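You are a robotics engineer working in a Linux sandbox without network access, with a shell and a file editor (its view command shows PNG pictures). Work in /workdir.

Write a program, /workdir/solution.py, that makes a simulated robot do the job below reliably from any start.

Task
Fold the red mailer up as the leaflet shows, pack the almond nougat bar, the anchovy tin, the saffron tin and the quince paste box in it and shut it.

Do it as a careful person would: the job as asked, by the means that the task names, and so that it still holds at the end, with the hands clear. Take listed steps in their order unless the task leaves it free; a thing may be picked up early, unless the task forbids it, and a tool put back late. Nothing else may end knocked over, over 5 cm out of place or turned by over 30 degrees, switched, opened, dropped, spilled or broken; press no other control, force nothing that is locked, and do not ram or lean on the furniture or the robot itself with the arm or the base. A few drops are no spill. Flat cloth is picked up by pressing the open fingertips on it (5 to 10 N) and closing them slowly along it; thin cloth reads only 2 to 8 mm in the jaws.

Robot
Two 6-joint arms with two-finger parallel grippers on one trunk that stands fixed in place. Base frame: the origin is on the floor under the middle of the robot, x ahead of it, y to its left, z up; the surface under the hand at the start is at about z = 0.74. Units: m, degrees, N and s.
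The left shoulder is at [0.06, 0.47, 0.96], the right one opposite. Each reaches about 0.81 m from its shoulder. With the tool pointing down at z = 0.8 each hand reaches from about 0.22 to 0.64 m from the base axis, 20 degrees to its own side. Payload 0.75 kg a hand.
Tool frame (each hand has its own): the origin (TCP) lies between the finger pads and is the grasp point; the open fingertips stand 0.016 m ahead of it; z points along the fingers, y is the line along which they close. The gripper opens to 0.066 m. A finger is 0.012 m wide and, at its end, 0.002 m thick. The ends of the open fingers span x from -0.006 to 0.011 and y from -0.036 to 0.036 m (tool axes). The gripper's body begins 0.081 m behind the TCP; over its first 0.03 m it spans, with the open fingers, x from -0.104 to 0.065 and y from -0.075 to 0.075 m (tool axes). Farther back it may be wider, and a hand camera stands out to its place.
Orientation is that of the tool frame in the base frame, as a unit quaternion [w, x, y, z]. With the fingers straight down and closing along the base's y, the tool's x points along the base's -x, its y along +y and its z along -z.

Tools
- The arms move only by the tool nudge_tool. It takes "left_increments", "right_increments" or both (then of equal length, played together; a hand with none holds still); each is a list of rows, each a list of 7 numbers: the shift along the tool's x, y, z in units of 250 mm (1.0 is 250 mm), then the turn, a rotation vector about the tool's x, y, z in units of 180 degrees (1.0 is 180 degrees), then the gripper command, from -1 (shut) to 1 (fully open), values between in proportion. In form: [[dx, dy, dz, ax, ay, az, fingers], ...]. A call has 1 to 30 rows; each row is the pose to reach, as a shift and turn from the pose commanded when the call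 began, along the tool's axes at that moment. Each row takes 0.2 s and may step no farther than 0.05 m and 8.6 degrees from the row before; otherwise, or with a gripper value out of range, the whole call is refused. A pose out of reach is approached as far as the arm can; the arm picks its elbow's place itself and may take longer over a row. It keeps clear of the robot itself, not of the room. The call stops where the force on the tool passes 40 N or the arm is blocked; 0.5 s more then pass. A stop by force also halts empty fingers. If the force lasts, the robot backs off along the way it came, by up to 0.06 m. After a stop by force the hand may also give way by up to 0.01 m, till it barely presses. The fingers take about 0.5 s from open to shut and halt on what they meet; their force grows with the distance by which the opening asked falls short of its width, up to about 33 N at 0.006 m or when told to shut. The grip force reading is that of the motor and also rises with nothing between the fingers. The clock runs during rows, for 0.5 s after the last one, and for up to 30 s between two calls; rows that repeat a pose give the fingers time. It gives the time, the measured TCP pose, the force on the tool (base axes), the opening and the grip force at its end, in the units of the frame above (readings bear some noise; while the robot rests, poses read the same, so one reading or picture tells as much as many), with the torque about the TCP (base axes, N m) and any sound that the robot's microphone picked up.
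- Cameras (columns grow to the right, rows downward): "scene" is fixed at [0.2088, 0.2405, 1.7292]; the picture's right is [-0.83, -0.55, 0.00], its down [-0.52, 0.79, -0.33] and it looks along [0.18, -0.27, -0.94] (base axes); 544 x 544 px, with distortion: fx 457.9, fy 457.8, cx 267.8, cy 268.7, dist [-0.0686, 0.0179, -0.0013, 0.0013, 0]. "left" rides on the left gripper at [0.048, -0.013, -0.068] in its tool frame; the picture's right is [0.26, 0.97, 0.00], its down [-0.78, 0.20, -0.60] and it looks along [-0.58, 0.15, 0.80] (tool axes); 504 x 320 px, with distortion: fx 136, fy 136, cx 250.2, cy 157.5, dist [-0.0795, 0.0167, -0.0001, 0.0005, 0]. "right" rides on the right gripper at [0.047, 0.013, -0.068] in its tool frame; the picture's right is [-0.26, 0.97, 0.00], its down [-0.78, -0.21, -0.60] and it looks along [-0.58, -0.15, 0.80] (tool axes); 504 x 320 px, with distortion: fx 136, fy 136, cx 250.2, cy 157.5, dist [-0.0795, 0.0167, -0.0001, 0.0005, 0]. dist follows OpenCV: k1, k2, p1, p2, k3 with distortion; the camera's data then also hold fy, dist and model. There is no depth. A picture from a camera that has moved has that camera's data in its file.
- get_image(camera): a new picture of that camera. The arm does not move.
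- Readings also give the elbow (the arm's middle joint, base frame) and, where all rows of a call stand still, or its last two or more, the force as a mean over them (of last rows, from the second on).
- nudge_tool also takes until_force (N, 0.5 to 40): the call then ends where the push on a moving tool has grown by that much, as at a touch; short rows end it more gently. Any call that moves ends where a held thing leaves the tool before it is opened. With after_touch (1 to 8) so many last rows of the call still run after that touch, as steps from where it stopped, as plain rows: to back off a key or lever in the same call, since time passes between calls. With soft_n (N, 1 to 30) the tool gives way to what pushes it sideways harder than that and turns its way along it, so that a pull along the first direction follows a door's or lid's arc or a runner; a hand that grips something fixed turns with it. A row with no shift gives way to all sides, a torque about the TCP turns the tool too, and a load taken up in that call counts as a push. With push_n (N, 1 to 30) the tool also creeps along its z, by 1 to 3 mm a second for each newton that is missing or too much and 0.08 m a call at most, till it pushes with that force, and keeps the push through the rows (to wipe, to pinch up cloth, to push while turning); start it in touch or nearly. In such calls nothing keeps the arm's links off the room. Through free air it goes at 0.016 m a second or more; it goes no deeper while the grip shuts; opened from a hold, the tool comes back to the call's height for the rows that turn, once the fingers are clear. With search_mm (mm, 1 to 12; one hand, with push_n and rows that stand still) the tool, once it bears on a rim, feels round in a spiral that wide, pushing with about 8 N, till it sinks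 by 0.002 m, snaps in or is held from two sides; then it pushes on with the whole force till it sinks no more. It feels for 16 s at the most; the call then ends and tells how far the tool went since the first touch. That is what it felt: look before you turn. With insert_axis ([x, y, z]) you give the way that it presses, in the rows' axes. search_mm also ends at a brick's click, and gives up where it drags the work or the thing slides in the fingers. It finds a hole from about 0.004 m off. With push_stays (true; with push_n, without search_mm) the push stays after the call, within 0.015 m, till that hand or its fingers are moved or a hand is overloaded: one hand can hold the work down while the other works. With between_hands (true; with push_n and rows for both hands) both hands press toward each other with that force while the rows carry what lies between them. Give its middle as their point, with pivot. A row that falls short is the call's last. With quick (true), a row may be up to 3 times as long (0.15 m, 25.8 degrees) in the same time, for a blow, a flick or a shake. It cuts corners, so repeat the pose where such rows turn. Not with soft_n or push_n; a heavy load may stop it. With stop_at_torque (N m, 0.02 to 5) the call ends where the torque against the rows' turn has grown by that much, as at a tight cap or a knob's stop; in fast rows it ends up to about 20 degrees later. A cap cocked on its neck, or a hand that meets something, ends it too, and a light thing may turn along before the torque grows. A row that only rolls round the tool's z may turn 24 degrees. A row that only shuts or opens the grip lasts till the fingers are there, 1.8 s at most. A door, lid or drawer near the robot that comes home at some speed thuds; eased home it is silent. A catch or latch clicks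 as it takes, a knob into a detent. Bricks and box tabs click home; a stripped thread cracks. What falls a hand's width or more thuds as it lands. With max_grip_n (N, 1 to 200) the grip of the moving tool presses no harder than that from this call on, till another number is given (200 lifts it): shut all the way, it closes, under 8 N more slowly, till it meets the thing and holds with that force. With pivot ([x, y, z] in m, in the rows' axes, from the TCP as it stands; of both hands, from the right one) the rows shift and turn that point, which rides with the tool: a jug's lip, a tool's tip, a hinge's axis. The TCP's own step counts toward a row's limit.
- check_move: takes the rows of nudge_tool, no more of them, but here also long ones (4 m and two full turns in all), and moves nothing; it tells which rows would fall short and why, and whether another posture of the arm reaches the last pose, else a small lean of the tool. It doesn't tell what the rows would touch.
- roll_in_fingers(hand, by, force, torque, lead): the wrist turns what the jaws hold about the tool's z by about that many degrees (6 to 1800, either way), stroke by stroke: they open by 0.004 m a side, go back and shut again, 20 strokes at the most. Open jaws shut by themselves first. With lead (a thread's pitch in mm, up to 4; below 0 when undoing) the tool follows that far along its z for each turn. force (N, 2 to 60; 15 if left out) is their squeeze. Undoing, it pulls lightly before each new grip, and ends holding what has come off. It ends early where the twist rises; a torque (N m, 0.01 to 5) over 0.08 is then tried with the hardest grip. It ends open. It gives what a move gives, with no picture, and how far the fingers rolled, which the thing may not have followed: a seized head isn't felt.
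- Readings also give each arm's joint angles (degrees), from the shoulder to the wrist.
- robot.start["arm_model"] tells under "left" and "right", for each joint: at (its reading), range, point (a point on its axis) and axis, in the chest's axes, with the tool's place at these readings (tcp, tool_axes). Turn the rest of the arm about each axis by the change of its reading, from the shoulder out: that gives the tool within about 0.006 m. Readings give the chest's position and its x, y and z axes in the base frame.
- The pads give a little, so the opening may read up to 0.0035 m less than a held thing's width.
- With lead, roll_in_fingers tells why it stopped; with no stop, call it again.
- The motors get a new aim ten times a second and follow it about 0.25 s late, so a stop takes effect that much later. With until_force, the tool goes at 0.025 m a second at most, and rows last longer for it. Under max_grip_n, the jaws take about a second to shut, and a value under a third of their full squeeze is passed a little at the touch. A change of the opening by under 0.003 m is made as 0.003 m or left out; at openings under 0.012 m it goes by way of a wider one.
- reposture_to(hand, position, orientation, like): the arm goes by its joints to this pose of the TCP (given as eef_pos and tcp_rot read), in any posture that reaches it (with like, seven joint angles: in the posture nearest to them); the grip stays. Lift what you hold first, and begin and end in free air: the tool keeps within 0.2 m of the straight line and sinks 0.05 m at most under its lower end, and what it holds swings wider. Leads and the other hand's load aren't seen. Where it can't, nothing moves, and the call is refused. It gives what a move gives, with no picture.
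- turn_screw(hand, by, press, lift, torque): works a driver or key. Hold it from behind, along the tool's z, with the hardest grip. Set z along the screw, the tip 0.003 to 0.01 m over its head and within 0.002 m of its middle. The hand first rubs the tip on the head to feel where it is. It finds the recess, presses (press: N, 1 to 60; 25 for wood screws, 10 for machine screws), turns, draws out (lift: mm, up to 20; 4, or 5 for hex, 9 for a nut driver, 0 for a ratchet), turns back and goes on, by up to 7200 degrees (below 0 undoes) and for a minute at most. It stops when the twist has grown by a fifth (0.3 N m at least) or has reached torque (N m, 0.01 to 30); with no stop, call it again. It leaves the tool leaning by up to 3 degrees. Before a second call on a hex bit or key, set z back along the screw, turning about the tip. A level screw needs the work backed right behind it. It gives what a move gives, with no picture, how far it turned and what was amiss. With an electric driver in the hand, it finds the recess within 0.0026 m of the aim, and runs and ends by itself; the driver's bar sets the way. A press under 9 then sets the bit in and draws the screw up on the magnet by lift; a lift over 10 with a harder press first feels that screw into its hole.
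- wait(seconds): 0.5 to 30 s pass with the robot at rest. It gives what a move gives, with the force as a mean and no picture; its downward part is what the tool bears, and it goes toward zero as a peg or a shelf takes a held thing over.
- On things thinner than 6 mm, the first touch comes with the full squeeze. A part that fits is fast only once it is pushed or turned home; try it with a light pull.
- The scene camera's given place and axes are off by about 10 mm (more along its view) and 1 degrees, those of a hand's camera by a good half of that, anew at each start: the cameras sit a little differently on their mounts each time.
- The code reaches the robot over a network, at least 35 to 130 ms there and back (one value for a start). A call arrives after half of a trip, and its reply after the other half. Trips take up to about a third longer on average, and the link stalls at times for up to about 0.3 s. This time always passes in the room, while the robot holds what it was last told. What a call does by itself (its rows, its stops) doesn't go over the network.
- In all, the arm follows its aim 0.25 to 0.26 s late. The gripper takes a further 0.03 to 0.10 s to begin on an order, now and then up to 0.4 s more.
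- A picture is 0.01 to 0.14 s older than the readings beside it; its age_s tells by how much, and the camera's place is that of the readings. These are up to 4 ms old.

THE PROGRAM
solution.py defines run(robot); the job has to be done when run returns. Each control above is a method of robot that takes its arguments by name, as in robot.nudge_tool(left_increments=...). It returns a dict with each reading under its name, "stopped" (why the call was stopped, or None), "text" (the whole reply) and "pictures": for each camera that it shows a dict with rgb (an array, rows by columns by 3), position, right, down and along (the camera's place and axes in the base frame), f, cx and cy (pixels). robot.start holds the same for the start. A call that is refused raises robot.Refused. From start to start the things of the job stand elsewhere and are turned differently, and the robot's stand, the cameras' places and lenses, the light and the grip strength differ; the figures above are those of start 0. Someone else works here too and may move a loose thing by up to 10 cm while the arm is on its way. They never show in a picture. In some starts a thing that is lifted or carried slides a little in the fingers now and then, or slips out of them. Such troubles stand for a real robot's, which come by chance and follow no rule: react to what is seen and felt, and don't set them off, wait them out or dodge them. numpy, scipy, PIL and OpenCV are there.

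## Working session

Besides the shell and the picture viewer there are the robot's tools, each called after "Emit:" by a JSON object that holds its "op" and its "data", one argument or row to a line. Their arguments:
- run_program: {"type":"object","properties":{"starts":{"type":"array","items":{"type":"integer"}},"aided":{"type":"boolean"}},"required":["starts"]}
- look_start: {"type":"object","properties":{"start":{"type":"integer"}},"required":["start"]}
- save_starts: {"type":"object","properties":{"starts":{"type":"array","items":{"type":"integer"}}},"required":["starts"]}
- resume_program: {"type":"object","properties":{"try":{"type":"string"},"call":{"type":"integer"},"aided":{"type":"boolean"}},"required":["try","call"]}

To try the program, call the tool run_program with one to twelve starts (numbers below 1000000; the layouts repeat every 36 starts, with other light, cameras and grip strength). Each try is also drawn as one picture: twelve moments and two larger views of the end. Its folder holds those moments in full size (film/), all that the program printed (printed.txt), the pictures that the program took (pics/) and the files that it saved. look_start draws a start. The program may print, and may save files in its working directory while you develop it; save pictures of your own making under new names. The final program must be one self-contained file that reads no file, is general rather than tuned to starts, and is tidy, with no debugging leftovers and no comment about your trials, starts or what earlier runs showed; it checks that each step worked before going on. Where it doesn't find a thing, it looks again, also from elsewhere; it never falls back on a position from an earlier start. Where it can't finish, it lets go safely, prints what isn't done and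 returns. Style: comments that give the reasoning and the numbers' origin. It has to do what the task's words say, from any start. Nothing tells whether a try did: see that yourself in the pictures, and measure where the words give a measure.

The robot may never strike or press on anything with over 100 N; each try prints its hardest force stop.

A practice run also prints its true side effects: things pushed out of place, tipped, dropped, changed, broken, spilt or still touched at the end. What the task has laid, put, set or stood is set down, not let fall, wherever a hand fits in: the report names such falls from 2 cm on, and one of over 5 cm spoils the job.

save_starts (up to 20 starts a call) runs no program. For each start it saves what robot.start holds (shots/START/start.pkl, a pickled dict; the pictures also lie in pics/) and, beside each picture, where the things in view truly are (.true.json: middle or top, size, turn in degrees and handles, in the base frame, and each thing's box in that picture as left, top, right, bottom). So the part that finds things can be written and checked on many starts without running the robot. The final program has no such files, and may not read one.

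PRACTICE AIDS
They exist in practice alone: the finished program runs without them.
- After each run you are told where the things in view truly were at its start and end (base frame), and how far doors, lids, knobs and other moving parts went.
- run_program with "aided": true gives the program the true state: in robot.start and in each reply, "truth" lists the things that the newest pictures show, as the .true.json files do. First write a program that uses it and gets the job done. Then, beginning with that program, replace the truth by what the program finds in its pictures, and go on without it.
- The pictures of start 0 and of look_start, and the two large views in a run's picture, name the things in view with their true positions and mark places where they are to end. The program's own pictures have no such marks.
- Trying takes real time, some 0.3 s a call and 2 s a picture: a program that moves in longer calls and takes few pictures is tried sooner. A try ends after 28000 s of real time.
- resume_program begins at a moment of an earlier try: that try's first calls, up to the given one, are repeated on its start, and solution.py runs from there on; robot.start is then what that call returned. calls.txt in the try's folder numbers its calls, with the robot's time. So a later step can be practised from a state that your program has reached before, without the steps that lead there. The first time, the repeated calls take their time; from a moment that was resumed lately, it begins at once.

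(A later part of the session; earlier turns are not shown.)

```bash
cd /workdir; cat p/00_head.py p/10_math.py p/20_arm.py p/30_move.py
```

```text
"""Fold the red mailer, pack the four treats in it and shut it.

The arms are soft and read some degrees wrong, so both are first calibrated on the flat blank.
The left hand then folds while the right one holds the mailer down; the mailer is turned round
for its second side, because the tray is in the way on the right. The right hand packs.
A model of the mailer is fitted to new pictures after every step, and the next step is always
the first one that this model shows to be undone."""
import copy
import re

import cv2
import numpy as np
from scipy import ndimage

TABLE = 0.74        # height of the table top (m), from the task sheet
CARD = 0.0026       # thickness of the mailer's board
MM = 0.001
X, Y, Z = np.eye(3)


class Failed(Exception):
    """A step that could not be made to work."""


def vec(*parts):
    return np.array(parts, float)


def unit(v):
    return np.asarray(v, float) / np.linalg.norm(v)


def rotation(v):
    """Matrix of a rotation vector (radians)."""
    return cv2.Rodrigues(np.asarray(v, float))[0]


def rotvec(R):
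    return cv2.Rodrigues(np.ascontiguousarray(R))[0].ravel()


def about(axis, degrees):
    return rotation(unit(axis) * np.radians(degrees))


def squared_up(R):
    """The rotation nearest to a matrix of rounded readings."""
    u, _, v = np.linalg.svd(R)
    return u @ v


def from_quat(q):
    w, v = q[0], np.asarray(q[1:], float)
    return rotation(unit(v) * 2 * np.arctan2(np.linalg.norm(v), w))


def to_quat(R):
    v = rotvec(R)
    half = np.linalg.norm(v) / 2
    return [float(np.cos(half)), *map(float, unit(v) * np.sin(half))]


def tool_frame(fingers, closing):
    """Tool orientation from the way the fingers point and (roughly) the line they close along."""
    z = unit(fingers)
    y = unit(closing - z * (z @ closing))
    return np.column_stack([np.cross(y, z), y, z])


def cosd(a):
    return np.cos(np.radians(a))


def sind(a):
    return np.sin(np.radians(a))


# ---------------------------------------------------------------- arms

JOINTS = [0, 1, 3, 4, 5, 6]     # the readings list a seventh joint that never turns
TIP = vec(0.0025, 0, 0.016)     # middle of the shut fingertips, tool axes
STIFFNESS = vec(50, 230, 200, 70, 37, 10)   # N m per radian, estimated from how far the joints give


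class Arm:
    """Kinematics of one arm, and the errors of its readings.

    `errors` holds the 6 joints' zero offsets, the shift (3) and tilt (2) of the arm's foot,
    and the shift (3) and turn (3) of the hand camera on its mount."""

    def __init__(self, start, name):
        model, chest = start["arm_model"][name], np.array(start["chest position"])
        self.name = name
        self.zero = np.radians(np.array(model["at"])[JOINTS])
        self.limits = np.radians(np.array(model["range"])[JOINTS])
        self.points = np.array(model["point"])[JOINTS] + chest
        self.axes = np.array([unit(model["axis"][i]) for i in JOINTS])
        self.tcp = np.array(model["tcp"]) + chest
        self.tool = squared_up(np.array(model["tool_axes"]).T)
        self.shoulder = self.points[1]
        self.errors = np.zeros(17)
        self.aim = self.joints(start)       # the readings that the arm is meant to have
        self.way = np.zeros(6)              # which way each joint last turned, -1 to 1
        self.commanded = self.read(start)   # the pose that nudge_tool's rows start from
        self.fingers = 1.0
        (p, R), view = self.commanded, View(start["pictures"][name])
        self.mount = R.T @ (view.eye - p), R.T @ view.R

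    def read(self, reply):
        return np.array(reply[self.name + "_eef_pos"]), from_quat(reply[self.name + "_tcp_rot"])

    def chain(self, q):
        """TCP position and orientation, and a point and the axis of each joint."""
        R, t, points, axes = np.eye(3), np.zeros(3), [], []
        for point, axis, angle in zip(self.points, self.axes, q - self.zero):
            points.append(R @ point + t)
            axes.append(R @ axis)
            R = R @ rotation(axis * angle)
            t = points[-1] - R @ point
        return R @ self.tcp + t, R @ self.tool, np.array(points), np.array(axes)

    def solve(self, p, R, q):
        """Joint angles near q that give this pose, or None."""
        for _ in range(80):
            at, turned, points, axes = self.chain(q)
            miss = np.r_[p - at, 0.3 * rotvec(R @ turned.T)]
            if np.linalg.norm(miss) < 2e-5:
                return q
            J = np.vstack([np.cross(axes, at - points).T, 0.3 * axes.T])
            step = J.T @ np.linalg.solve(J @ J.T + 1e-6 * np.eye(6), miss)
            q = q + step * min(1, 0.3 / np.abs(step).max())
        return None

    def joints(self, reply):
        """Joint angles, refined by the TCP reading, which has more digits."""
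        q = np.radians(np.array(reply[self.name + "_joint angles"])[JOINTS])
        refined = self.solve(*self.read(reply), q)
        return q if refined is None else refined

    def pose(self, q, errors=None):
        """True TCP pose at these joint readings."""
        e = self.errors if errors is None else errors
        (p, R), tilt = self.chain(q + e[:6])[:2], rotation(vec(*e[9:11], 0))
        return self.points[0] + tilt @ (p - self.points[0]) + e[6:9], tilt @ R

    def camera(self, q, errors=None):
        """True place and axes of the hand camera at these joint readings."""
        e = self.errors if errors is None else errors
        p, R = self.pose(q, e)
        return p + R @ (self.mount[0] + e[11:14]), R @ rotation(e[14:]) @ self.mount[1]

    def reach(self, p, R, q):
        """Joint readings near q at which the TCP truly has this pose, or None."""
        e, untilt = self.errors, rotation(-vec(*self.errors[9:11], 0))
        q = self.solve(self.points[0] + untilt @ (p - e[6:9] - self.points[0]), untilt @ R, q + e[:6])
        if q is None:
            return None
        q = q - e[:6]
        return q if ((q > self.limits[:, 0] + 0.03) & (q < self.limits[:, 1] - 0.02)).all() else None

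    def command(self, q, way):
        """What to ask of the joints so that they come to rest at q, turning that way.

        They trail by their friction, which grows with the load, and droop under the links'
        weight. The figures are a fit to readings of free moves."""
        p, R, points, axes = self.chain(q)
        links = ((points[1] + points[2]) / 2, 7.8, 1), ((points[2] + points[4]) / 2, 10.8, 2), (p - 0.12 * R[:, 2], 9.8, 5)
        load = np.array([sum(-weight * np.cross(axes[i], middle - points[i])[2] for middle, weight, last in links if i <= last)
                         for i in range(6)])
        friction = vec(0.26, 0.09, 0.31, 0.12, 0.08, 0.31) + vec(0, 0.07, 0.02, 0, 0.1, 0) * np.abs(load)
        return q + np.radians(way * friction - vec(0, 0.13, 0.12, 0.5, 0.4, 0) * load)

    def pressing(self, p, R, force, point=TIP):
        """The pose to aim for so that the soft joints press with this force (N) at the pose given."""
        if not np.any(force):
            return p, R
        q = self.reach(p, R, self.aim)
        if q is None:
            raise Failed(f"the {self.name} hand can't reach {p.round(3)}")
        at, turned, points, axes = self.chain(q)
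        return self.pose(q + np.cross(axes, at + turned @ point - points) @ force / STIFFNESS)

    def posture(self, p, R, flipped=False):
        """Joint readings for this true pose with the elbow up, or None.

        Flipped, the forearm is rolled over, which shifts the wrist's range of roll by half a turn."""
        wrist = p - 0.2 * R[:, 2] - self.shoulder
        q = np.radians(vec(0, 20, 90, 0, 60, 0))
        _, seed, points, axes = self.chain(q)
        ahead, rolls = points[4] - self.shoulder, np.sign(axes[5] @ seed[:, 2])
        q[0] = axes[0, 2] * (np.arctan2(wrist[1], wrist[0]) - np.arctan2(ahead[1], ahead[0]))
        turn = self.chain(q)[1].T @ R
        q[5] = rolls * np.arctan2(turn[1, 0] - turn[0, 1], turn[0, 0] + turn[1, 1])
        q = self.solve(p, R, q)
        if q is None:
            return None
        if q[4] > 0 if flipped else q[4] < 0 and np.cos(q[3]) < 0:
            q = q * vec(1, 1, 1, 1, -1, 1) + vec(0, 0, 0, np.pi, 0, np.pi)
        return self.reach(p, R, (q + np.pi) % (2 * np.pi) - np.pi)

    def within_reach(self, p, R):
        """Whether a pose leaves shoulder and wrist some travel and the elbow bent: stretched out, the force reads far too high."""
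        q = self.posture(p, R)
        return q is not None and q[1] < self.limits[1, 1] - 0.045 and q[2] > 0.5 and abs(q[5]) < 2.9

    def natural(self, p, tilt, roll=0.0, lean=0.0):
        """Orientation with the fingers tilted away from the shoulder, as reaches farthest."""
        out = unit((p - self.shoulder) * vec(1, 1, 0))
        side = np.cross(Z, out)
        return about(out, lean) @ tool_frame(out * sind(tilt) - Z * cosd(tilt), side) @ about(Z, roll)


class Mover:
    """Moves the hands through true poses, making up for the errors of the readings and for
    the joints' friction."""

    def __init__(self, robot):
        self.robot, self.reply = robot, robot.start
        self.left, self.right = Arm(robot.start, "left"), Arm(robot.start, "right")
        self.heard = ""         # the sounds picked up so far
        self.carrying = False   # whether an item is in a hand

    def where(self, arm):
        """True TCP pose, from the last readings."""
        return arm.pose(arm.joints(self.reply))

    def take_over(self, arm):
        """Have the robot go by its joints to the arm's aim, which also makes the commanded pose known."""
        p, R = arm.commanded = arm.chain(arm.command(arm.aim, 0))[:2]
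        self.reply = self.robot.reposture_to(hand=arm.name, position=[float(v) for v in p], orientation=to_quat(R),
                                             like=[float(v) for v in np.insert(np.degrees(arm.aim), 2, 0)])

    def go(self, paths, step=0.04, turn=7.5, hold=1, **options):
        """Play way points (position, orientation, fingers; None keeps) for one hand or both."""
        now = {arm: (*arm.pose(arm.aim), arm.fingers) for arm in paths}
        rows = {arm: [] for arm in paths}
        state = {arm: (arm.aim, arm.way) for arm in paths}
        for i in range(max(map(len, paths.values()))):
            goal = {arm: [old if new is None else new for old, new in zip(now[arm], path[min(i, len(path) - 1)])]
                    for arm, path in paths.items()}
            swing = {arm: rotvec(now[arm][1].T @ goal[arm][1]) for arm in paths}
            count = int(np.ceil(max(0.5, *(max(np.linalg.norm(goal[arm][0] - now[arm][0]) / step,
                                               np.degrees(np.linalg.norm(swing[arm])) / turn) for arm in paths))))
            for arm in paths:
                (p, R, _), (q, way) = now[arm], state[arm]
                for part in np.arange(1, count + 1) / count:
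                    at = p + (goal[arm][0] - p) * part
                    new = arm.reach(at, R @ rotation(swing[arm] * part), q)
                    if new is None:
                        raise Failed(f"the {arm.name} hand can't reach {at.round(3)}")
                    q, way = new, np.clip(way + (new - q) / np.radians(0.08), -1, 1)
                    rows[arm].append((arm.command(q, way), goal[arm][2]))
                state[arm] = q, way
            now = goal
        for arm in paths:
            arm.aim, arm.way = state[arm]
        self.play({arm: part + part[-1:] * hold for arm, part in rows.items()}, **options)

    def travel(self, goals, flipped=False):
        """Turn the joints evenly to a pose for each hand: for long ways through free air."""
        ends = {arm: arm.posture(p, R, flipped) for arm, (p, R, _) in goals.items()}
        for arm, q in ends.items():
            if q is None:
                raise Failed(f"the {arm.name} hand can't reach {goals[arm][0].round(3)}")
            if q[4] * arm.aim[4] < 0:   # rows can't lead through a straight wrist
                arm.aim, arm.way = q, np.zeros(6)
                self.take_over(arm)
        count = 1 + int(max((np.abs(q - arm.aim) / np.radians(vec(5, 5, 6, 7, 7, 7.5))).max() for arm, q in ends.items()))
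        rows = {}
        for arm, q in ends.items():
            arm.way = np.clip(arm.way + (q - arm.aim) / np.radians(0.08), -1, 1)
            fingers = arm.fingers if goals[arm][2] is None else goals[arm][2]
            rows[arm] = [(arm.command(arm.aim + (q - arm.aim) * min(1, i / count), arm.way), fingers)
                         for i in range(1, count + 2)]
            arm.aim = q
        self.play(rows)

    def play(self, rows, **options):
        """Send rows of (joint command, fingers) in as many calls as nudge_tool's limits ask for."""
        poses = {arm: [(*arm.chain(q)[:2], fingers) for q, fingers in part] for arm, part in rows.items()}
        while any(poses.values()):
            poses = self.split_up(poses)
            # A row's turn is a rotation vector from the call's start, so it has to stay under 180 degrees.
            count = min(30, *map(len, poses.values()))
            while any(np.trace(arm.commanded[1].T @ R) < -0.85 for arm in poses for _, R, _ in poses[arm][:count]):
                count -= 1
            increments = {}
            for arm in poses:
                p0, R0 = arm.commanded
                increments[arm.name + "_increments"] = [
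                    [float(v) for v in (*R0.T @ (p - p0) / 0.25, *rotvec(R0.T @ R) / np.pi, fingers)]
                    for p, R, fingers in poses[arm][:count]]
                arm.commanded, arm.fingers = poses[arm][count - 1][:2], poses[arm][count - 1][2]
            self.reply = self.robot.nudge_tool(**increments, **options)
            self.heard += self.reply.get("heard", "")
            stopped = self.reply["stopped"] or ""
            if stopped or "out of reach" in self.reply["text"]:
                for arm in (self.left, self.right) if stopped else poses:    # the robot now holds the poses where it stands
                    arm.commanded = arm.read(self.reply)
                # Card that slides on between the fingers is reported as lost, too. That is no reason to stop.
                row = re.search(r"row (\d+)", stopped)
                if not row or "left the tool" not in stopped or self.carrying:
                    for arm in rows:
                        arm.aim, arm.way = arm.joints(self.reply), np.zeros(6)
                    raise Failed(stopped or "a pose was out of reach")
                count = min(max(1, min(int(row[1]), count) - 1), max(map(len, poses.values())) - 1)
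                # A hand that was pressing has to take that up again.
                length = max(map(len, poses.values()))
                for arm in {self.left, self.right} - set(poses):
                    poses[arm] = [(*arm.chain(arm.command(arm.aim, arm.way))[:2], arm.fingers)] * length
            poses = {arm: part[count:] for arm, part in poses.items()}

    @staticmethod
    def split_up(poses):
        """Put in further rows where a step is longer than the 0.05 m and 8.6 degrees allowed."""
        out, last = {arm: [] for arm in poses}, {arm: arm.commanded for arm in poses}
        for row in zip(*poses.values()):
            new = dict(zip(poses, row))
            swing = {arm: rotvec(last[arm][1].T @ new[arm][1]) for arm in poses}
            count = 1 + int(max(max(np.linalg.norm(new[arm][0] - last[arm][0]) / 0.049,
                                    np.degrees(np.linalg.norm(swing[arm])) / 8.5) for arm in poses))
            for arm in poses:
                p, R = last[arm][:2]
                out[arm] += [(p + (new[arm][0] - p) * part, R @ rotation(swing[arm] * part), new[arm][2])
                             for part in np.arange(1, count + 1) / count]
            last = new
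        return out
```

```bash
cd /workdir; cat p/40_mailer.py p/50_view.py
```

```text
# ---------------------------------------------------------------- the mailer's shape
# Mailer axes: origin under the middle of its floor, x toward the lid, y left, z up.
# Outlines and creases are in mm, measured on the flat blank.

def mirrored(half):
    return half + [(x, -y) for x, y in half[::-1]]


def blank():
    """name: (parent, a point of the crease, direction from the crease into the panel, outline)"""
    panels = {
        "floor": (None, (0, 0), (1, 0), mirrored([(-59, 94.9), (-59, 98.3), (59, 98.3), (59, 94.9)])),
        "front": ("floor", (-59, 0), (-1, 0), mirrored([(-106.5, 3), (-109, 7.5), (-113, 10), (-116.2, 10.5),
                                                        (-116.2, 94.9), (-59, 94.9)])),
        "back": ("floor", (59, 0), (1, 0), mirrored([(59, 94.9), (116.2, 94.9), (117, 87.1)])),
        "lid": ("back", (117, 0), (1, 0), mirrored([(117, 87.1), (231, 87.1), (231.6, 81.7)])),
        "tuck": ("lid", (231.6, 0), (1, 0), mirrored([(231.6, 81.7), (265, 81.7), (272, 80.3), (277.5, 76.5),
                                                      (281.4, 70.6), (282.8, 63.7)])),
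    }
    ear = [(61, 94.9), (61, 146), (65, 149.7), (97.8, 149.7), (111, 126), (114, 94.9)]
    wing = [(119, 87.1), (124.5, 102.5), (135.3, 115.7), (150.5, 127), (167.4, 135.8), (207, 135.8), (223, 87.1)]
    for side, s in (("left", 1), ("right", -1)):
        for name, parent, crease, outline in (
                ("front ear", "front", 94.9, [(-x, y) for x, y in ear]),
                ("back ear", "back", 94.9, ear),
                ("wing", "lid", 87.1, wing),
                ("outer", "floor", 98.3, [(-59, 98.3), (-59, 156.3), (59, 156.3), (59, 98.3)]),
                ("rim", side + " outer", 156.3, [(-55.5, 156.3), (-55.3, 163), (55.3, 163), (55.5, 156.3)]),
                ("inner", side + " rim", 163, [(-55.3, 163), (-53.6, 218.7), (53.6, 218.7), (55.3, 163)])):
            panels[f"{side} {name}"] = parent, (0, s * crease), (0, s), [(x, s * y) for x, y in outline]
    return panels


PANELS = blank()
NAMES = list(PANELS)
GRID, GRID_ORIGIN = 0.25, vec(-125, -230)   # mm: cell and corner of the map of the blank


def panel_map():
    """Which panel (its number + 1) lies at each cell of the flat blank."""
    cells = np.zeros((1680, 1840), np.uint8)
    fill = lambda outline, value: cv2.fillPoly(
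        cells, [np.round((np.array(outline) - GRID_ORIGIN)[:, ::-1] / GRID * 16).astype(np.int32)], value, shift=4)
    for i, name in enumerate(NAMES):
        fill(PANELS[name][3], i + 1)
    for sx in (1, -1):
        for sy in (1, -1):      # the slots that the tabs click into
            fill([(sx * x, sy * y) for x, y in ((18.5, 88.9), (18.5, 93.7), (43, 93.7), (43, 88.9))], 0)
    return cells


PANEL_MAP = panel_map()


def panel_at(flat):
    cell = np.round((flat[..., :2] / MM - GRID_ORIGIN) / GRID).clip(0, vec(*PANEL_MAP.shape) - 1).astype(int)
    return PANEL_MAP[cell[..., 0], cell[..., 1]].astype(int) - 1


def edge_samples():
    """Points every 4 mm along the panels' outlines, their directions, and their panels."""
    points, directions, owners = [], [], []
    for i, name in enumerate(NAMES):
        outline = np.array([(x, y, 0) for x, y in PANELS[name][3]]) * MM
        for a, b in zip(outline, np.roll(outline, -1, 0)):
            count = int(np.linalg.norm(b - a) / (4 * MM))
            for part in (np.arange(count) + 0.5) / max(count, 1):
                point = a + (b - a) * part
                beside = panel_at(point + np.outer([1, -1], np.cross(unit(b - a), Z)) * 0.6 * MM)
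                if beside.max() == i or beside.min() < 0:   # a crease is sampled once only
                    points.append(point)
                    directions.append(unit(b - a))
                    owners.append(i)
    return np.array(points), np.array(directions), np.array(owners)


EDGE_POINTS, EDGE_DIRECTIONS, EDGE_OWNERS = edge_samples()
CORNERS = np.array([(x, y, 0) for name in NAMES for x, y in PANELS[name][3]]) * MM
CORNER_OWNERS = np.array([i for i, name in enumerate(NAMES) for _ in PANELS[name][3]])
CORNER_ENDS = np.cumsum(np.bincount(CORNER_OWNERS))


def carries(crease, panel):
    return panel is not None and (panel == crease or carries(crease, PANELS[panel][0]))


CARRIES = np.array([[carries(crease, panel) for crease in NAMES] for panel in NAMES])


class Mailer:
    """Where the mailer lies and how far each crease is folded (degrees, 0 is flat)."""

    def __init__(self, x, y, yaw):
        self.place = vec(x, y, yaw)
        self.folds = dict.fromkeys(NAMES[1:], 0.0)

    def copy(self, **folds):
        other = Mailer(*self.place)
        other.folds = {**self.folds, **folds}
        return other

    @property
    def axes(self):
        return about(Z, self.place[2])

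    def point(self, x, y, z):
        """Base-frame position of a point given in mailer axes (mm)."""
        return vec(*self.place[:2], TABLE) + self.axes @ vec(x, y, z) * MM

    def frames(self):
        """For each panel: rotation and shift from the flat blank to the base frame, and its crease."""
        out = {"floor": (self.axes, self.point(0, 0, CARD / MM / 2), self.point(0, 0, 0), Z)}
        for name in NAMES[1:]:
            parent, on, into, _ = PANELS[name]
            R, t = out[parent][:2]
            on, axis = vec(*on, 0) * MM, vec(into[1], -into[0], 0)
            turned = R @ rotation(axis * np.radians(self.folds[name]))
            out[name] = turned, t + R @ on - turned @ on, t + R @ on, R @ axis
        return [np.array(part) for part in zip(*out.values())]

    def corners(self):
        turns, shifts = self.frames()[:2]
        return np.einsum("nij,nj->ni", turns[CORNER_OWNERS], CORNERS) + shifts[CORNER_OWNERS]

    def on_panel(self, name, flat, R):
        """Base-frame position and orientation of a pose given on the flat blank (mm)."""
        turn, shift = (part[NAMES.index(name)] for part in self.frames()[:2])
        return turn @ vec(*flat) * MM + shift, turn @ R

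    def touches(self, points, margin=0.004):
        """Whether any of the points is this near to a panel."""
        for i, (R, t) in enumerate(zip(*self.frames()[:2])):
            flat = (points - t) @ R
            if (panel_at(flat[np.abs(flat[:, 2]) < margin]) == i).any():
                return True
        return False

    def cast(self, eye, rays):
        """What rays meet: 1 for a red face, 0 for a brown cut edge or nothing; and how far off."""
        red, depth = np.zeros(rays.shape[:-1]), np.full(rays.shape[:-1], np.inf)
        for i, (R, t) in enumerate(zip(*self.frames()[:2])):
            start, along = (eye - t) @ R, rays @ R
            slope = np.where(np.abs(along[..., 2]) < 1e-6, 1e-6, along[..., 2])
            for face, level in ((0, -1), (0, 0), (1, 1)):
                far = (level * np.sign(start[2]) * CARD / 2 - start[2]) / slope
                hit = (panel_at(start + along * far[..., None]) == i) & (far > 0) & (far < depth + face * 0.5 * MM)
                red[hit], depth[hit] = face, far[hit]
        return red, depth


# ---------------------------------------------------------------- seeing the mailer

class View:
    """A picture and the pose of its camera (R: columns right, down, along; eye: its place)."""

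    def __init__(self, picture):
        self.rgb = picture["rgb"]
        self.R = squared_up(np.column_stack([picture["right"], picture["down"], picture["along"]]))
        self.eye = np.array(picture["position"], float)
        self.lens = np.array([[picture["f"], 0, picture["cx"]], [0, picture["fy"], picture["cy"]], [0, 0, 1]])
        self.dist = np.array(picture["dist"], float)
        colour = cv2.GaussianBlur(self.rgb.astype(np.float32), (0, 0), 0.6) + 6
        r, g, b = np.moveaxis(colour, -1, 0)
        # Wood, greys and white have green halfway between red and blue; the board has far less.
        red = 3 * (r - 2 * g + b) / (r + g + b)
        bright = colour.max(-1)
        board = red[(red > 0.3) & (bright > 70)]
        self.red = np.clip(red / (np.median(board) if len(board) > 200 else 0.6), 0, 1)
        self.dark = (bright < 48) | ((bright < 85) & (self.red < 0.6) & (r - b < 0.25 * r))     # the grippers
        grey = np.ptp(colour, axis=-1) < 0.12 * bright                                          # the arms
        votes = np.where(self.dark | grey, -0.05, np.clip(2 * self.red - 1, -1, 1)).astype(np.float32)
        self.votes = cv2.resize(votes, None, fx=0.5, fy=0.5, interpolation=cv2.INTER_AREA)
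        self.votes /= max(np.maximum(self.votes, 0).sum(), 1500)
        self.lab = cv2.cvtColor(colour / 261, cv2.COLOR_RGB2Lab)
        self.lab_layers = cv2.split(self.lab)
        self.free = np.pad(np.ones(np.array(red.shape) - 6, np.float32), 3)     # where the hand's own fingers aren't

    def mask_fingers(self, p, R, opening):
        """Mark the two wedges that the fingers of the camera's own hand cover."""
        for side in (1, -1):
            corners = np.array([(10, 0, 18), (10, 4, 18), (-4, -1, 18), (14, 16, 0), (-12, -1, 0)]) * vec(1, side, 1) * MM
            *tip, outer, inner = self.project(p + (corners + Y * side * opening / 2) @ R.T)
            wedge = np.array([*tip, tip[1] + 40 * (outer - tip[1]), tip[2] + 40 * (inner - tip[2])])
            cv2.fillConvexPoly(self.free, cv2.convexHull(np.round(wedge).astype(np.int32)), 0)

    def project(self, points):
        local = (points - self.eye) @ self.R
        x, y = np.moveaxis(local[..., :2] / np.maximum(local[..., 2:], 1e-3), -1, 0)
        k1, k2, p1, p2, _ = self.dist
        r2 = x * x + y * y
        radial = 1 + k1 * r2 + k2 * r2 * r2
        bent = np.stack([x * radial + 2 * p1 * x * y + p2 * (r2 + 2 * x * x),
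                         y * radial + 2 * p2 * x * y + p1 * (r2 + 2 * y * y)], -1)
        return bent * self.lens.diagonal()[:2] + self.lens[:2, 2]

    def rays(self, pixels):
        flat = cv2.undistortPointsIter(pixels.reshape(-1, 1, 2).astype(float), self.lens, self.dist, None, None,
                                       (cv2.TERM_CRITERIA_COUNT, 12, 0)).reshape(pixels.shape)
        rays = np.concatenate([flat, np.ones_like(flat[..., :1])], -1) @ self.R.T
        return rays / np.linalg.norm(rays, axis=-1, keepdims=True)

    def inside(self, pixels, margin=0):
        return ((pixels >= margin) & (pixels <= vec(*self.red.shape[::-1]) - 1 - margin)).all(-1)

    def sample(self, image, pixels):
        return ndimage.map_coordinates(np.asarray(image, np.float32), [pixels[..., 1], pixels[..., 0]], order=1, mode="nearest")

    def shift(self, twist):
        self.eye, self.R = self.eye + twist[:3], rotation(twist[3:]) @ self.R

    def overlap(self, corners):
        """How much red, less other things, lies within the outlines of these panels; in units of the red in view."""
        mask = np.zeros(self.votes.shape, np.uint8)
        local = (corners - self.eye) @ self.R
        # The lens model holds only within the picture, so far-off corners are drawn in to its border.
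        local[:, 2] = np.maximum(local[:, 2], np.linalg.norm(local[:, :2], axis=1) / 2.6)
        pixels = np.round(((self.project(local @ self.R.T + self.eye) + 0.5) / 2 - 0.5) * 16).astype(np.int32)
        for outline in np.split(pixels, CORNER_ENDS[:-1]):
            cv2.fillPoly(mask, [outline], 1, shift=4)
        return cv2.mean(self.votes, mask)[0] * cv2.countNonZero(mask)

    def match(self, mailer, reach):
        """Look for the mailer's edges up to `reach` pixels from where the model has them.

        Across each edge the model's profile of redness is slid along the picture's. Gives, for
        the edges that should show, their panel, whether they were found, by how many pixels
        they are off, their place, and how their picture moves as that place does."""
        turns, shifts = mailer.frames()[:2]
        points = np.einsum("nij,nj->ni", turns[EDGE_OWNERS], EDGE_POINTS) + shifts[EDGE_OWNERS]
        pixels = self.project(points)
        keep = self.inside(pixels, 4) & ((points - self.eye) @ self.R[:, 2] > 0.02)
        points, pixels, owners = points[keep], pixels[keep], EDGE_OWNERS[keep]
        if not keep.any():
            return owners, np.zeros(0, bool), np.zeros(0), points, points
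        moves = np.stack([self.project(points + axis * 1e-4) - pixels for axis in (X, Y, Z)], -1) / 1e-4
        along = np.einsum("nij,njk,nk->ni", moves, turns[owners], EDGE_DIRECTIONS[keep])
        across = along[:, ::-1] * vec(1, -1) / (np.linalg.norm(along, axis=1, keepdims=True) + 1e-9)
        line = lambda half: pixels[:, None] + across[:, None] * np.arange(-half, half + 0.01, 0.25)[:, None]
        red, depth = mailer.cast(self.eye, self.rays(line(4.5)))
        open_view = depth[:, 16:21].max(1) > np.linalg.norm(points - self.eye, axis=1) - 6 * MM
        profile = ndimage.gaussian_filter1d(red, 3.6, axis=1, mode="nearest")
        slide = lambda image: np.lib.stride_tricks.sliding_window_view(self.sample(image, line(4.5 + reach)), 37, axis=1)
        cost = ((slide(self.red) - profile[:, None]) ** 2).mean(-1) / (profile.var(1, keepdims=True) + 0.004)
        offsets = np.linspace(-reach, reach, cost.shape[1])
        hidden = slide(self.dark).mean(-1) > 0.12
        best = (cost + hidden * 9 + 0.15 * (offsets / reach) ** 2).argmin(1).clip(1, len(offsets) - 2)
        before, least, after = (cost[np.arange(len(best)), best + i] for i in (-1, 0, 1))
        off = offsets[best] + (0.125 * (before - after) / np.maximum(before - 2 * least + after, 1e-6)).clip(-0.25, 0.25)
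        found = (least < 0.55) & (least <= np.minimum(before, after) + 0.01) & ~hidden[np.arange(len(best)), best]
        shows = open_view & (np.ptp(profile, axis=1) > 0.45) & (found | ~hidden[:, len(offsets) // 2])
        return [part[shows] for part in (owners, found, off, points, np.einsum("ni,nij->nj", across, moves))]


def fit_outline(mailer, views, place_spread, fold_spreads):
    """Coarse fit: try steps of shrinking size, and keep those that lay the model over more red."""
    spreads = np.r_[place_spread, list(fold_spreads.values())]
    start = np.r_[mailer.place, [mailer.folds[name] for name in fold_spreads]]

    def score(x):
        values = start + x * spreads
        mailer.place = values[:3]
        mailer.folds.update(zip(fold_spreads, values[3:]))
        corners = mailer.corners()
        return sum(view.overlap(corners) for view in views) - 0.002 * x @ x

    x, random = np.zeros(len(start)), np.random.default_rng(0)
    best = score(x)
    for size in np.geomspace(1, 0.08, 10):
        for step in np.vstack([np.eye(len(x)), random.normal(size=(len(x), len(x))) / np.sqrt(len(x))]) * size:
            for sign in (1, -1):
                while (tried := score(x + sign * step)) > best:
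                    x, best = x + sign * step, tried
    return score(x)


def fit(mailer, views, place_spread, fold_spreads, reaches=(8, 5, 3, 2)):
    """Move the model and the cameras so that its edges meet those in the pictures.

    place_spread (m, m, degrees), fold_spreads (degrees by crease) and each view's `spread`
    (m, radians) say how far each may be off beforehand. Returns, by panel, how many edge
    points should show and how many were met, and the information matrix of the unknowns."""
    free = [NAMES.index(name) for name in fold_spreads]
    spreads = np.r_[place_spread, list(fold_spreads.values()), np.concatenate([np.repeat(v.spread, 3) for v in views])]
    moved = np.zeros(len(spreads))
    for reach in reaches:
        _, _, pivots, axes = mailer.frames()
        rows, misses, shown, met = [], [], np.zeros(len(NAMES)), np.zeros(len(NAMES))
        for i, view in enumerate(views):
            owners, found, off, points, gains = view.match(mailer, reach)
            np.add.at(shown, owners, 1)
            np.add.at(met, owners[found & (np.abs(off) < 1.5)], 1)
            owners, off, points, gains = owners[found], off[found], points[found], gains[found]
            J = np.zeros((len(off), len(spreads)))
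            J[:, :2] = gains[:, :2]
            for column, crease in enumerate([0] + free, 2):
                J[:, column] = (np.cross(axes[crease], points - pivots[crease]) * gains).sum(1) \
                    * CARRIES[owners, crease] * np.pi / 180
            first = 3 + len(free) + 6 * i
            J[:, first:first + 6] = -np.c_[gains, np.cross(points - view.eye, gains)]
            rows.append(J * spreads)
            misses.append(off)
        J, miss, step = np.vstack(rows), np.concatenate(misses), np.zeros(len(spreads))
        for scale in np.geomspace(reach, max(0.5, reach / 6), 8):
            # Neighbouring points err together, so each counts as no better than a pixel.
            weights = 1 / (1 + ((miss - J @ step) / scale) ** 2) ** 2 / max(1, reach / 3) ** 2
            information = J.T @ (J * weights[:, None]) + np.eye(len(spreads))
            step = np.linalg.solve(information, J.T @ (miss * weights) - moved)
        moved += step
        step = step * spreads
        mailer.place += step[:3]
        for name, change in zip(fold_spreads, step[3:]):
            mailer.folds[name] += change
        for view, twist in zip(views, step[3 + len(free):].reshape(-1, 6)):
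            view.shift(twist)
    return shown, met, information / np.outer(spreads + 1e-12, spreads + 1e-12)


class Fit:
    """The mailer's model fitted to some pictures, and how well they bear it out."""

    def __init__(self, mailer, views, folds, moved):
        self.mailer, views = mailer.copy(), [copy.copy(view) for view in views]
        overlap = fit_outline(self.mailer, views, (moved, moved, moved * 400), folds)
        shown, met, _ = fit(self.mailer, views, (0.004, 0.004, 2), {name: max(3, spread / 2) for name, spread in folds.items()},
                            (9, 6, 4, 2, 2))
        # The share of edges found is about 0.75 for a panel that is where the model has it, and 0.25 otherwise.
        self.agreement = met.sum() / max(shown.sum(), 60)
        self.support = dict(zip(NAMES, met / np.maximum(shown, 12)))
        self.score = met.sum() - shown.sum() / 2 + 500 * overlap


def search_around(mailer, views):
    """A copy of the model at the place within 14 cm and 60 degrees where it covers the most red."""
    corners = (mailer.corners() - mailer.point(0, 0, 0)) @ mailer.axes
    shifts = np.arange(-7, 8) * 0.02

    def covered(place):
        moved = corners @ about(Z, place[2]).T + vec(*place[:2], TABLE)
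        return sum(view.overlap(moved) for view in views)

    found = mailer.copy()
    found.place = max((mailer.place + vec(x, y, yaw) for x in shifts for y in shifts for yaw in range(-60, 61, 15)), key=covered)
    return found
```

```bash
cd /workdir; cat p/60_watch.py p/90_job.py
```

```text
class Watcher(Mover):
    """Keeps track of the mailer, and learns the arms' and cameras' errors from pictures of it."""

    def __init__(self, robot):
        super().__init__(robot)
        self.mailer = None
        self.fixed = set()      # the creases that locked tabs hold at known angles
        self.agreement = 0.0    # the share of the model's edges that the last pictures showed
        self.scene = None       # place and axes of the scene camera, once fitted

    def view(self, arm=None):
        """A new picture from a hand, or from the scene camera."""
        name = arm.name if arm else "scene"
        view = View(self.robot.get_image(camera=name)["pictures"][name])
        if arm:
            view.eye, view.R = arm.camera(arm.joints(self.reply))
            view.mask_fingers(*self.where(arm), self.reply[name + "_grip_width"])
        elif self.scene:
            view.eye, view.R = self.scene
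        view.spread = (0.0007, 0.003) if arm else (0.001, 0.002)
        return view

    def park(self, *arms):
        """Hands high and to their own sides, where they hide little."""
        places = {arm: vec(0.30, np.sign(arm.shoulder[1]) * 0.42, 1.0) for arm in arms}
        self.travel({arm: (p, arm.natural(p, 0), 1) for arm, p in places.items()})

    def find_blank(self, views):
        """Rough place of the flat blank: slide its shape over the red seen on the table's plane."""
        cell = 0.005
        xs, ys = np.arange(0, 0.85, cell), np.arange(-0.5, 0.75, cell)
        plane = np.stack([*np.meshgrid(xs, ys, indexing="ij"), np.full((len(xs), len(ys)), TABLE)], -1)
        votes = np.zeros(plane.shape[:2], np.float32)
        for view in views:
            pixels = view.project(plane)
            seen = view.inside(pixels) & ((plane - view.eye) @ view.R[:, 2] > 0.05)
            votes += seen * (1 - view.sample(view.dark, pixels)) * (view.sample(view.red, pixels) - 0.3)
        span = np.arange(-60, 61) * cell
        around = np.stack([*np.meshgrid(span, span, indexing="ij"), np.zeros((121, 121))], -1)
        best = 0, None
        for yaw in range(-45, 46, 3):
            shape = (panel_at(around @ about(Z, yaw)) >= 0).astype(np.float32)
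            score = cv2.filter2D(votes, -1, shape * 2 - cv2.dilate(shape, np.ones((9, 9))), borderType=cv2.BORDER_CONSTANT)
            i, j = np.unravel_index(score.argmax(), score.shape)
            best = max(best, (score[i, j] / shape.sum(), Mailer(xs[i], ys[j], yaw)), key=lambda pair: pair[0])
        return best[1] if best[0] > 0.2 else None

    def calibrate(self):
        """Picture the flat blank from varied postures, and fit each arm's errors to what is seen."""
        # Each shot: place over the blank (m), and the tool's tilt, roll and lean (degrees).
        shots = {self.left: [(-0.02, 0, 0.20, 0, -40, 0), (-0.02, 0.10, 0.12, 10, 0, 20), (0, -0.08, 0.12, 20, -70, 0),
                             (0, 0, 0.14, 10, -90, -30), (0.03, 0.16, 0.10, -10, 10, -35), (0.06, 0.08, 0.11, -20, 90, 0),
                             (0.04, 0.10, 0.10, 0, 130, 25), (0, 0, 0.07, 0, 0, 0)],
                 self.right: [(0, -0.20, 0.20, 15, 0, 0), (0, -0.22, 0.12, 15, -120, 0), (0.03, -0.20, 0.10, 10, -40, 25),
                              (0.04, -0.25, 0.15, 5, 20, -25), (0.04, -0.16, 0.12, 20, 80, 0), (0, -0.14, 0.13, 25, 150, 0),
                              (0, -0.10, 0.08, 20, 0, 0)]}
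        seen = []
        for arm, poses in shots.items():
            for x, y, z, tilt, roll, lean in poses:
                p = vec(max(self.mailer.place[0] + x, 0.3), self.mailer.place[1] + y, TABLE + z)
                self.travel({arm: (p, self.reachable(arm, p, tilt, roll, lean), 1)})
                view = self.view(arm)
                view.spread = 0.02, 0.06
                shown, met, information = fit(self.mailer, [view], (0, 0, 0), {}, (22, 15, 9, 5, 3, 2, 2))
                if met.sum() > max(80, 0.45 * shown.sum()):
                    spread = np.linalg.inv(information[3:, 3:]) + np.diag([0.0005 ** 2] * 3 + [0.0015 ** 2] * 3)
                    seen.append((arm, arm.joints(self.reply), view, np.linalg.cholesky(np.linalg.inv(spread)).T))
                    misfit = self.fit_errors(seen)
            self.park(arm)
        return len(seen) >= 12 and misfit < 2.5

    def fit_errors(self, seen):
        """Fit the arms' errors and the blank's place to the camera poses found. Returns the misfit."""
        arms, middle = (self.left, self.right), self.mailer.point(0, 0, 0)
        # Joints read up to some degrees wrong, and the cameras sit up to a centimetre off.
        spreads = np.r_[0.02, 0.02, 0.05, np.tile(np.repeat([0.02, 0.04, 0.002, 0.005, 0.008, 0.012], [3, 3, 3, 2, 3, 3]), 2)]

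        def moved(view, x):
            turn = rotation(Z * x[2])
            return middle + vec(*x[:2], 0) + turn @ (view.eye - middle), turn @ view.R

        def misses(x):
            parts = [x / spreads]
            for arm, q, view, weights in seen:
                (eye, R), (true_eye, true_R) = arm.camera(q, x[3:].reshape(2, -1)[arms.index(arm)]), moved(view, x)
                parts.append(weights @ np.r_[eye - true_eye, rotvec(R @ true_R.T)])
            return np.concatenate(parts)

        x = np.r_[0, 0, 0, self.left.errors, self.right.errors]
        for _ in range(2):
            miss = misses(x)
            J = np.column_stack([misses(x + step) - miss for step in np.eye(len(x)) * 1e-4]) / 1e-4
            x = x - np.linalg.lstsq(J, miss, rcond=None)[0]
        misfit = np.mean(misses(x)[len(x):] ** 2)
        self.left.errors, self.right.errors = x[3:].reshape(2, -1)
        self.mailer.place += vec(*x[:2], np.degrees(x[2]))
        for _, _, view, _ in seen:
            view.eye, view.R = moved(view, x)
        return misfit

    def reachable(self, arm, p, tilt, roll=0.0, lean=0.0, point=np.zeros(3)):
        """The natural orientation, tilted further if the tool's `point` can't reach p otherwise."""
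        for more in range(0, 61, 4):
            R = arm.natural(p, tilt + more, roll, lean)
            q = arm.posture(p - R @ point - Z * 0.01, R)
            if q is not None and q[1] < arm.limits[1, 1] - 0.07:
                return R
        raise Failed(f"the {arm.name} hand can't reach {p.round(3)}")

    def settle_in(self):
        """Find the blank and calibrate on it; again if it has been moved meanwhile."""
        self.take_over(self.left)
        self.take_over(self.right)
        views = [View(picture) for picture in self.robot.start["pictures"].values()]
        for _ in range(3):
            self.mailer = self.find_blank(views)
            self.park(self.right) if self.mailer else self.park(self.left, self.right)
            if self.mailer and self.calibrate():
                view = self.view()
                view.spread = 0.012, 0.018
                fit(self.mailer, [view], (0, 0, 0), {}, (14, 8, 5, 3, 2, 2))
                self.scene = view.eye, view.R
                return
            self.left.errors, self.right.errors = np.zeros((2, 17))
            views = [self.view(), self.view(self.left), self.view(self.right)]
        raise Failed("the flat mailer wasn't found")

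    def look(self, arms, folds=None, moved=0.005, otherwise=(), anywhere=False):
        """Update the mailer from new pictures (None among `arms` is the scene camera).

        `folds` and `moved` tell how far creases (degrees) and the place (m) may be from the model's.
        `otherwise` lists the angles that a step leaves when it goes wrong. They are tried unless the
        pictures bear the model out, and with `anywhere`, so are other places."""
        views = [self.view(arm) for arm in arms]
        loose = {name: 3 for name, angle in self.mailer.folds.items() if abs(angle) > 3}
        spreads = {name: spread for name, spread in {**loose, **(folds or {})}.items() if name not in self.fixed}

        def explained(mailer, moved):
            fits = [Fit(mailer, views, spreads, moved)]
            if any(fits[0].support[name] < 0.55 for state in otherwise for name in state if "rim" not in name):
                fits += [Fit(mailer.copy(**state), views, spreads, moved) for state in otherwise]
            return max(fits, key=lambda one: one.score)

        best = explained(self.mailer, moved)
        if anywhere and best.agreement < 0.55:
            best = max(best, explained(search_around(self.mailer, views), 0.015), key=lambda one: one.score)
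        self.agreement = best.agreement
        if best.agreement < 0.35 and not anywhere:
            raise Failed("the mailer isn't where it was")
        self.mailer = best.mailer


# ---------------------------------------------------------------- the job

class Job(Packer):
    """Chooses the places and the order of the moves."""

    def __init__(self, robot):
        super().__init__(robot)
        self.nearest = None     # the mailer's place for the lid's moves, once chosen

    def clear_of_tray(self, least, room):
        """The y, `least` or more, that leaves this much room to the tray."""
        return max(least, self.things["tray"].outline()[0][..., 1].max() + 0.012 + room)

    def working_place(self, side):
        """Where the mailer lies with that side toward the left hand, and within its reach for all moves."""
        if side == "left":
            return vec(0.412, self.clear_of_tray(0.17, 0.235), -4)
        return vec(0.415, self.clear_of_tray(0.10, 0.14), -182)

    def lid_place(self):
        """As near to the right arm as the tray allows; the open lid has to stay clear of a hand over the items."""
        if self.nearest is None:
            items = [thing for name, thing in self.things.items() if name != "tray"]
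            for y in np.arange(0.055, 0.2, 0.005):
                mailer = Mailer(0.35, y, -5)
                if (all(self.things["tray"].distance(mailer.point(x, -100, 0)) > 0.014 for x in range(-60, 61, 20)) and
                        all(np.linalg.norm(item.foot - mailer.point(x, -87, 0)) > 0.1 for x in range(60, 151, 30) for item in items)):
                    break
            self.nearest = mailer.place
        return self.nearest

    def packing_place(self):
        """There, if the right hand reaches the floor from there. Otherwise, with room for an item between it and the tray."""
        near = self.lid_place()
        return near if near[1] < 0.105 else vec(0.365, self.clear_of_tray(0.24, 0.265), -5)

    def bring_to(self, place, slack=(0.016, 0.03, 6)):
        """Drag the mailer to a place, unless it is near enough."""
        for _ in range(2):
            now = self.mailer.place
            if (np.abs(place - now) < slack).all():
                return
            # It is turned round where its flat flap clears the tray and the left wrist can follow.
            pivot = vec(0.415, self.clear_of_tray(0.17, 0.235) if len(self.locked) < 2 else self.clear_of_tray(0.15, 0.14))
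            turn = place[2] - now[2]
            via = [vec(*pivot, now[2] + np.sign(turn) * 10), vec(*pivot, place[2])] if abs(turn) > 60 else []
            self.drag(*via, place)

    def raise_wall(self, wall):
        y, ear = self.working_place("left")[1], f"left {wall} ear"
        # The front ear is only within the wrist's range with the mailer far out and turned to the right.
        places = {"back": vec(0.42, y, -17), "front": vec(0.41, y, -5)}
        x, now, yaw = self.mailer.place
        if wall == "front" and self.mailer.folds[wall] < 60:
            self.bring_to(places["back"], (0.016, 0.04, 5.5))
        elif not (0.275 < min(x, x + 0.185 * sind(yaw)) and x < 0.43 and now < 0.34 and abs(yaw) < 20):
            self.bring_to(vec(x.clip(0.32, 0.38), min(max(now, y), 0.3), 0), (0.02, 0.03, 5))
        self.hold_down()
        if self.mailer.folds[wall] < 10 and self.mailer.folds[ear] < 13:
            self.lift_ear(wall)
        if self.mailer.folds[wall] >= 10 or self.mailer.folds[ear] >= 13:
            self.fold_wall(wall, places[wall])

    def fold_in(self, panel):
        side = panel.split()[0]
        self.bring_to(self.lid_place(), (0.011, 0.012, 5)) if panel == "left wing" else self.bring_to(self.working_place(side))
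        self.hold_down()
        self.crease(panel)

    def lock_side(self, side):
        angles = lambda: [self.mailer.folds[name] for name in self.flap(side, 0, 0, 0)]
        self.bring_to(self.working_place(side))
        self.hold_down()
        if sum(angles()) < 12:
            self.lift_flap(side)
        if sum(angles()) >= 12 and angles()[0] < 35:
            self.raise_flap(side)
        if angles()[0] >= 35:
            self.roll_flap(side)

    def fold_tuck_flap(self):
        self.bring_to(self.lid_place(), (0.016, 0.03, 8))
        self.hold_down()
        self.open_lid()

    def pack_in(self, name):
        self.bring_to(self.packing_place(), (0.016, 0.016, 8))
        self.pack(name)

    def close_up(self):
        self.bring_to(self.lid_place(), (0.02, 0.03, 8))
        self.shut_lid()

    def steps(self):
        """The steps in their order: what each is, whether it is done, and the move that does it."""
        folds, full = self.mailer.folds, len(self.packed) == len(STACK)
        for wall in WALLS:
            yield f"raising the {wall} wall", folds[wall] > 75, lambda: self.raise_wall(wall)
        for side in SIDES:
            for ear in (f"{side} {wall} ear" for wall in WALLS):
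                # Once the flap stands, it covers the ears and pushes them the rest of the way.
                yield f"folding the {ear} in", folds[ear] > 78 or folds[side + " outer"] > 30, lambda: self.fold_in(ear)
            yield f"locking the {side} side", side in self.locked, lambda: self.lock_side(side)
        for wing in ("right wing", "left wing"):
            yield f"folding the {wing} in", folds[wing] > 79 or folds["tuck"] > 30, lambda: self.fold_in(wing)
        yield "folding the tuck flap in", full or folds["lid"] < -38 and folds["tuck"] > 65, self.fold_tuck_flap
        for name in STACK:
            yield f"packing the {name}", name in self.packed, lambda: self.pack_in(name)
        yield "shutting the lid", folds["lid"] > 85, self.close_up

    def withdraw(self, arm):
        """Let go, and draw the hand back along its fingers and up."""
        p, R = self.where(arm)
        arm.aim, arm.way = arm.joints(self.reply), np.zeros(6)
        if p[2] > TABLE + 0.24:
            return
        fingers = jaws(max(self.reply[arm.name + "_grip_width"] + 0.006, 0.02))
        for back in (0.06, 0.03, 0):
            try:
                self.go({arm: [(p + Z * 0.002, R, fingers)] * 3}, max_grip_n=200)
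                away = p - R[:, 2] * back + Z * 0.02
                return self.go({arm: [(away, R, None), (vec(*away[:2], max(away[2], TABLE + 0.13)), R, None)]}, step=0.015)
            except Failed:
                continue

    def recover(self):
        """After a failed move: free both hands and take stock of the mailer."""
        if self.carrying:
            self.put_back()
        self.withdraw(self.left)
        self.holding = None
        self.withdraw(self.right)
        self.park(self.right)
        loose = [name for name in self.mailer.folds if name not in self.fixed]
        self.survey(dict.fromkeys(loose, 8), 0.015)

    def work(self):
        """Do the first undone step, over and over. Returns what is left undone."""
        tries, trouble = {}, False
        while step := next((step for step in self.steps() if not step[1]), None):
            what, _, move = step
            tries[what] = tries.get(what, 0) + 1
            if tries[what] > 6:
                break
            try:
                if trouble:
                    trouble = False
                    self.recover()
                else:
                    move()
            except (Failed, self.robot.Refused) as why:
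                print(f"{what}: {why}")
                trouble = True
        return [what for what, done, _ in self.steps() if not done]

    def finish(self):
        """Set down what is held and take both hands away."""
        for move in (lambda: self.carrying and self.put_back(), lambda: self.withdraw(self.left), lambda: self.withdraw(self.right),
                     lambda: self.park(self.right), lambda: self.park(self.left)):
            try:
                move()
            except (Failed, self.robot.Refused) as why:
                print(f"clearing the hands: {why}")


def run(robot):
    job = Job(robot)
    try:
        job.settle_in()
        job.look_over_table("tray")
        undone = job.work()
    except (Failed, robot.Refused) as why:
        undone = [f"everything, because {why}"]
    job.finish()
    print("Not done: " + "; ".join(undone) if undone else "The mailer is folded, packed and shut.")
```

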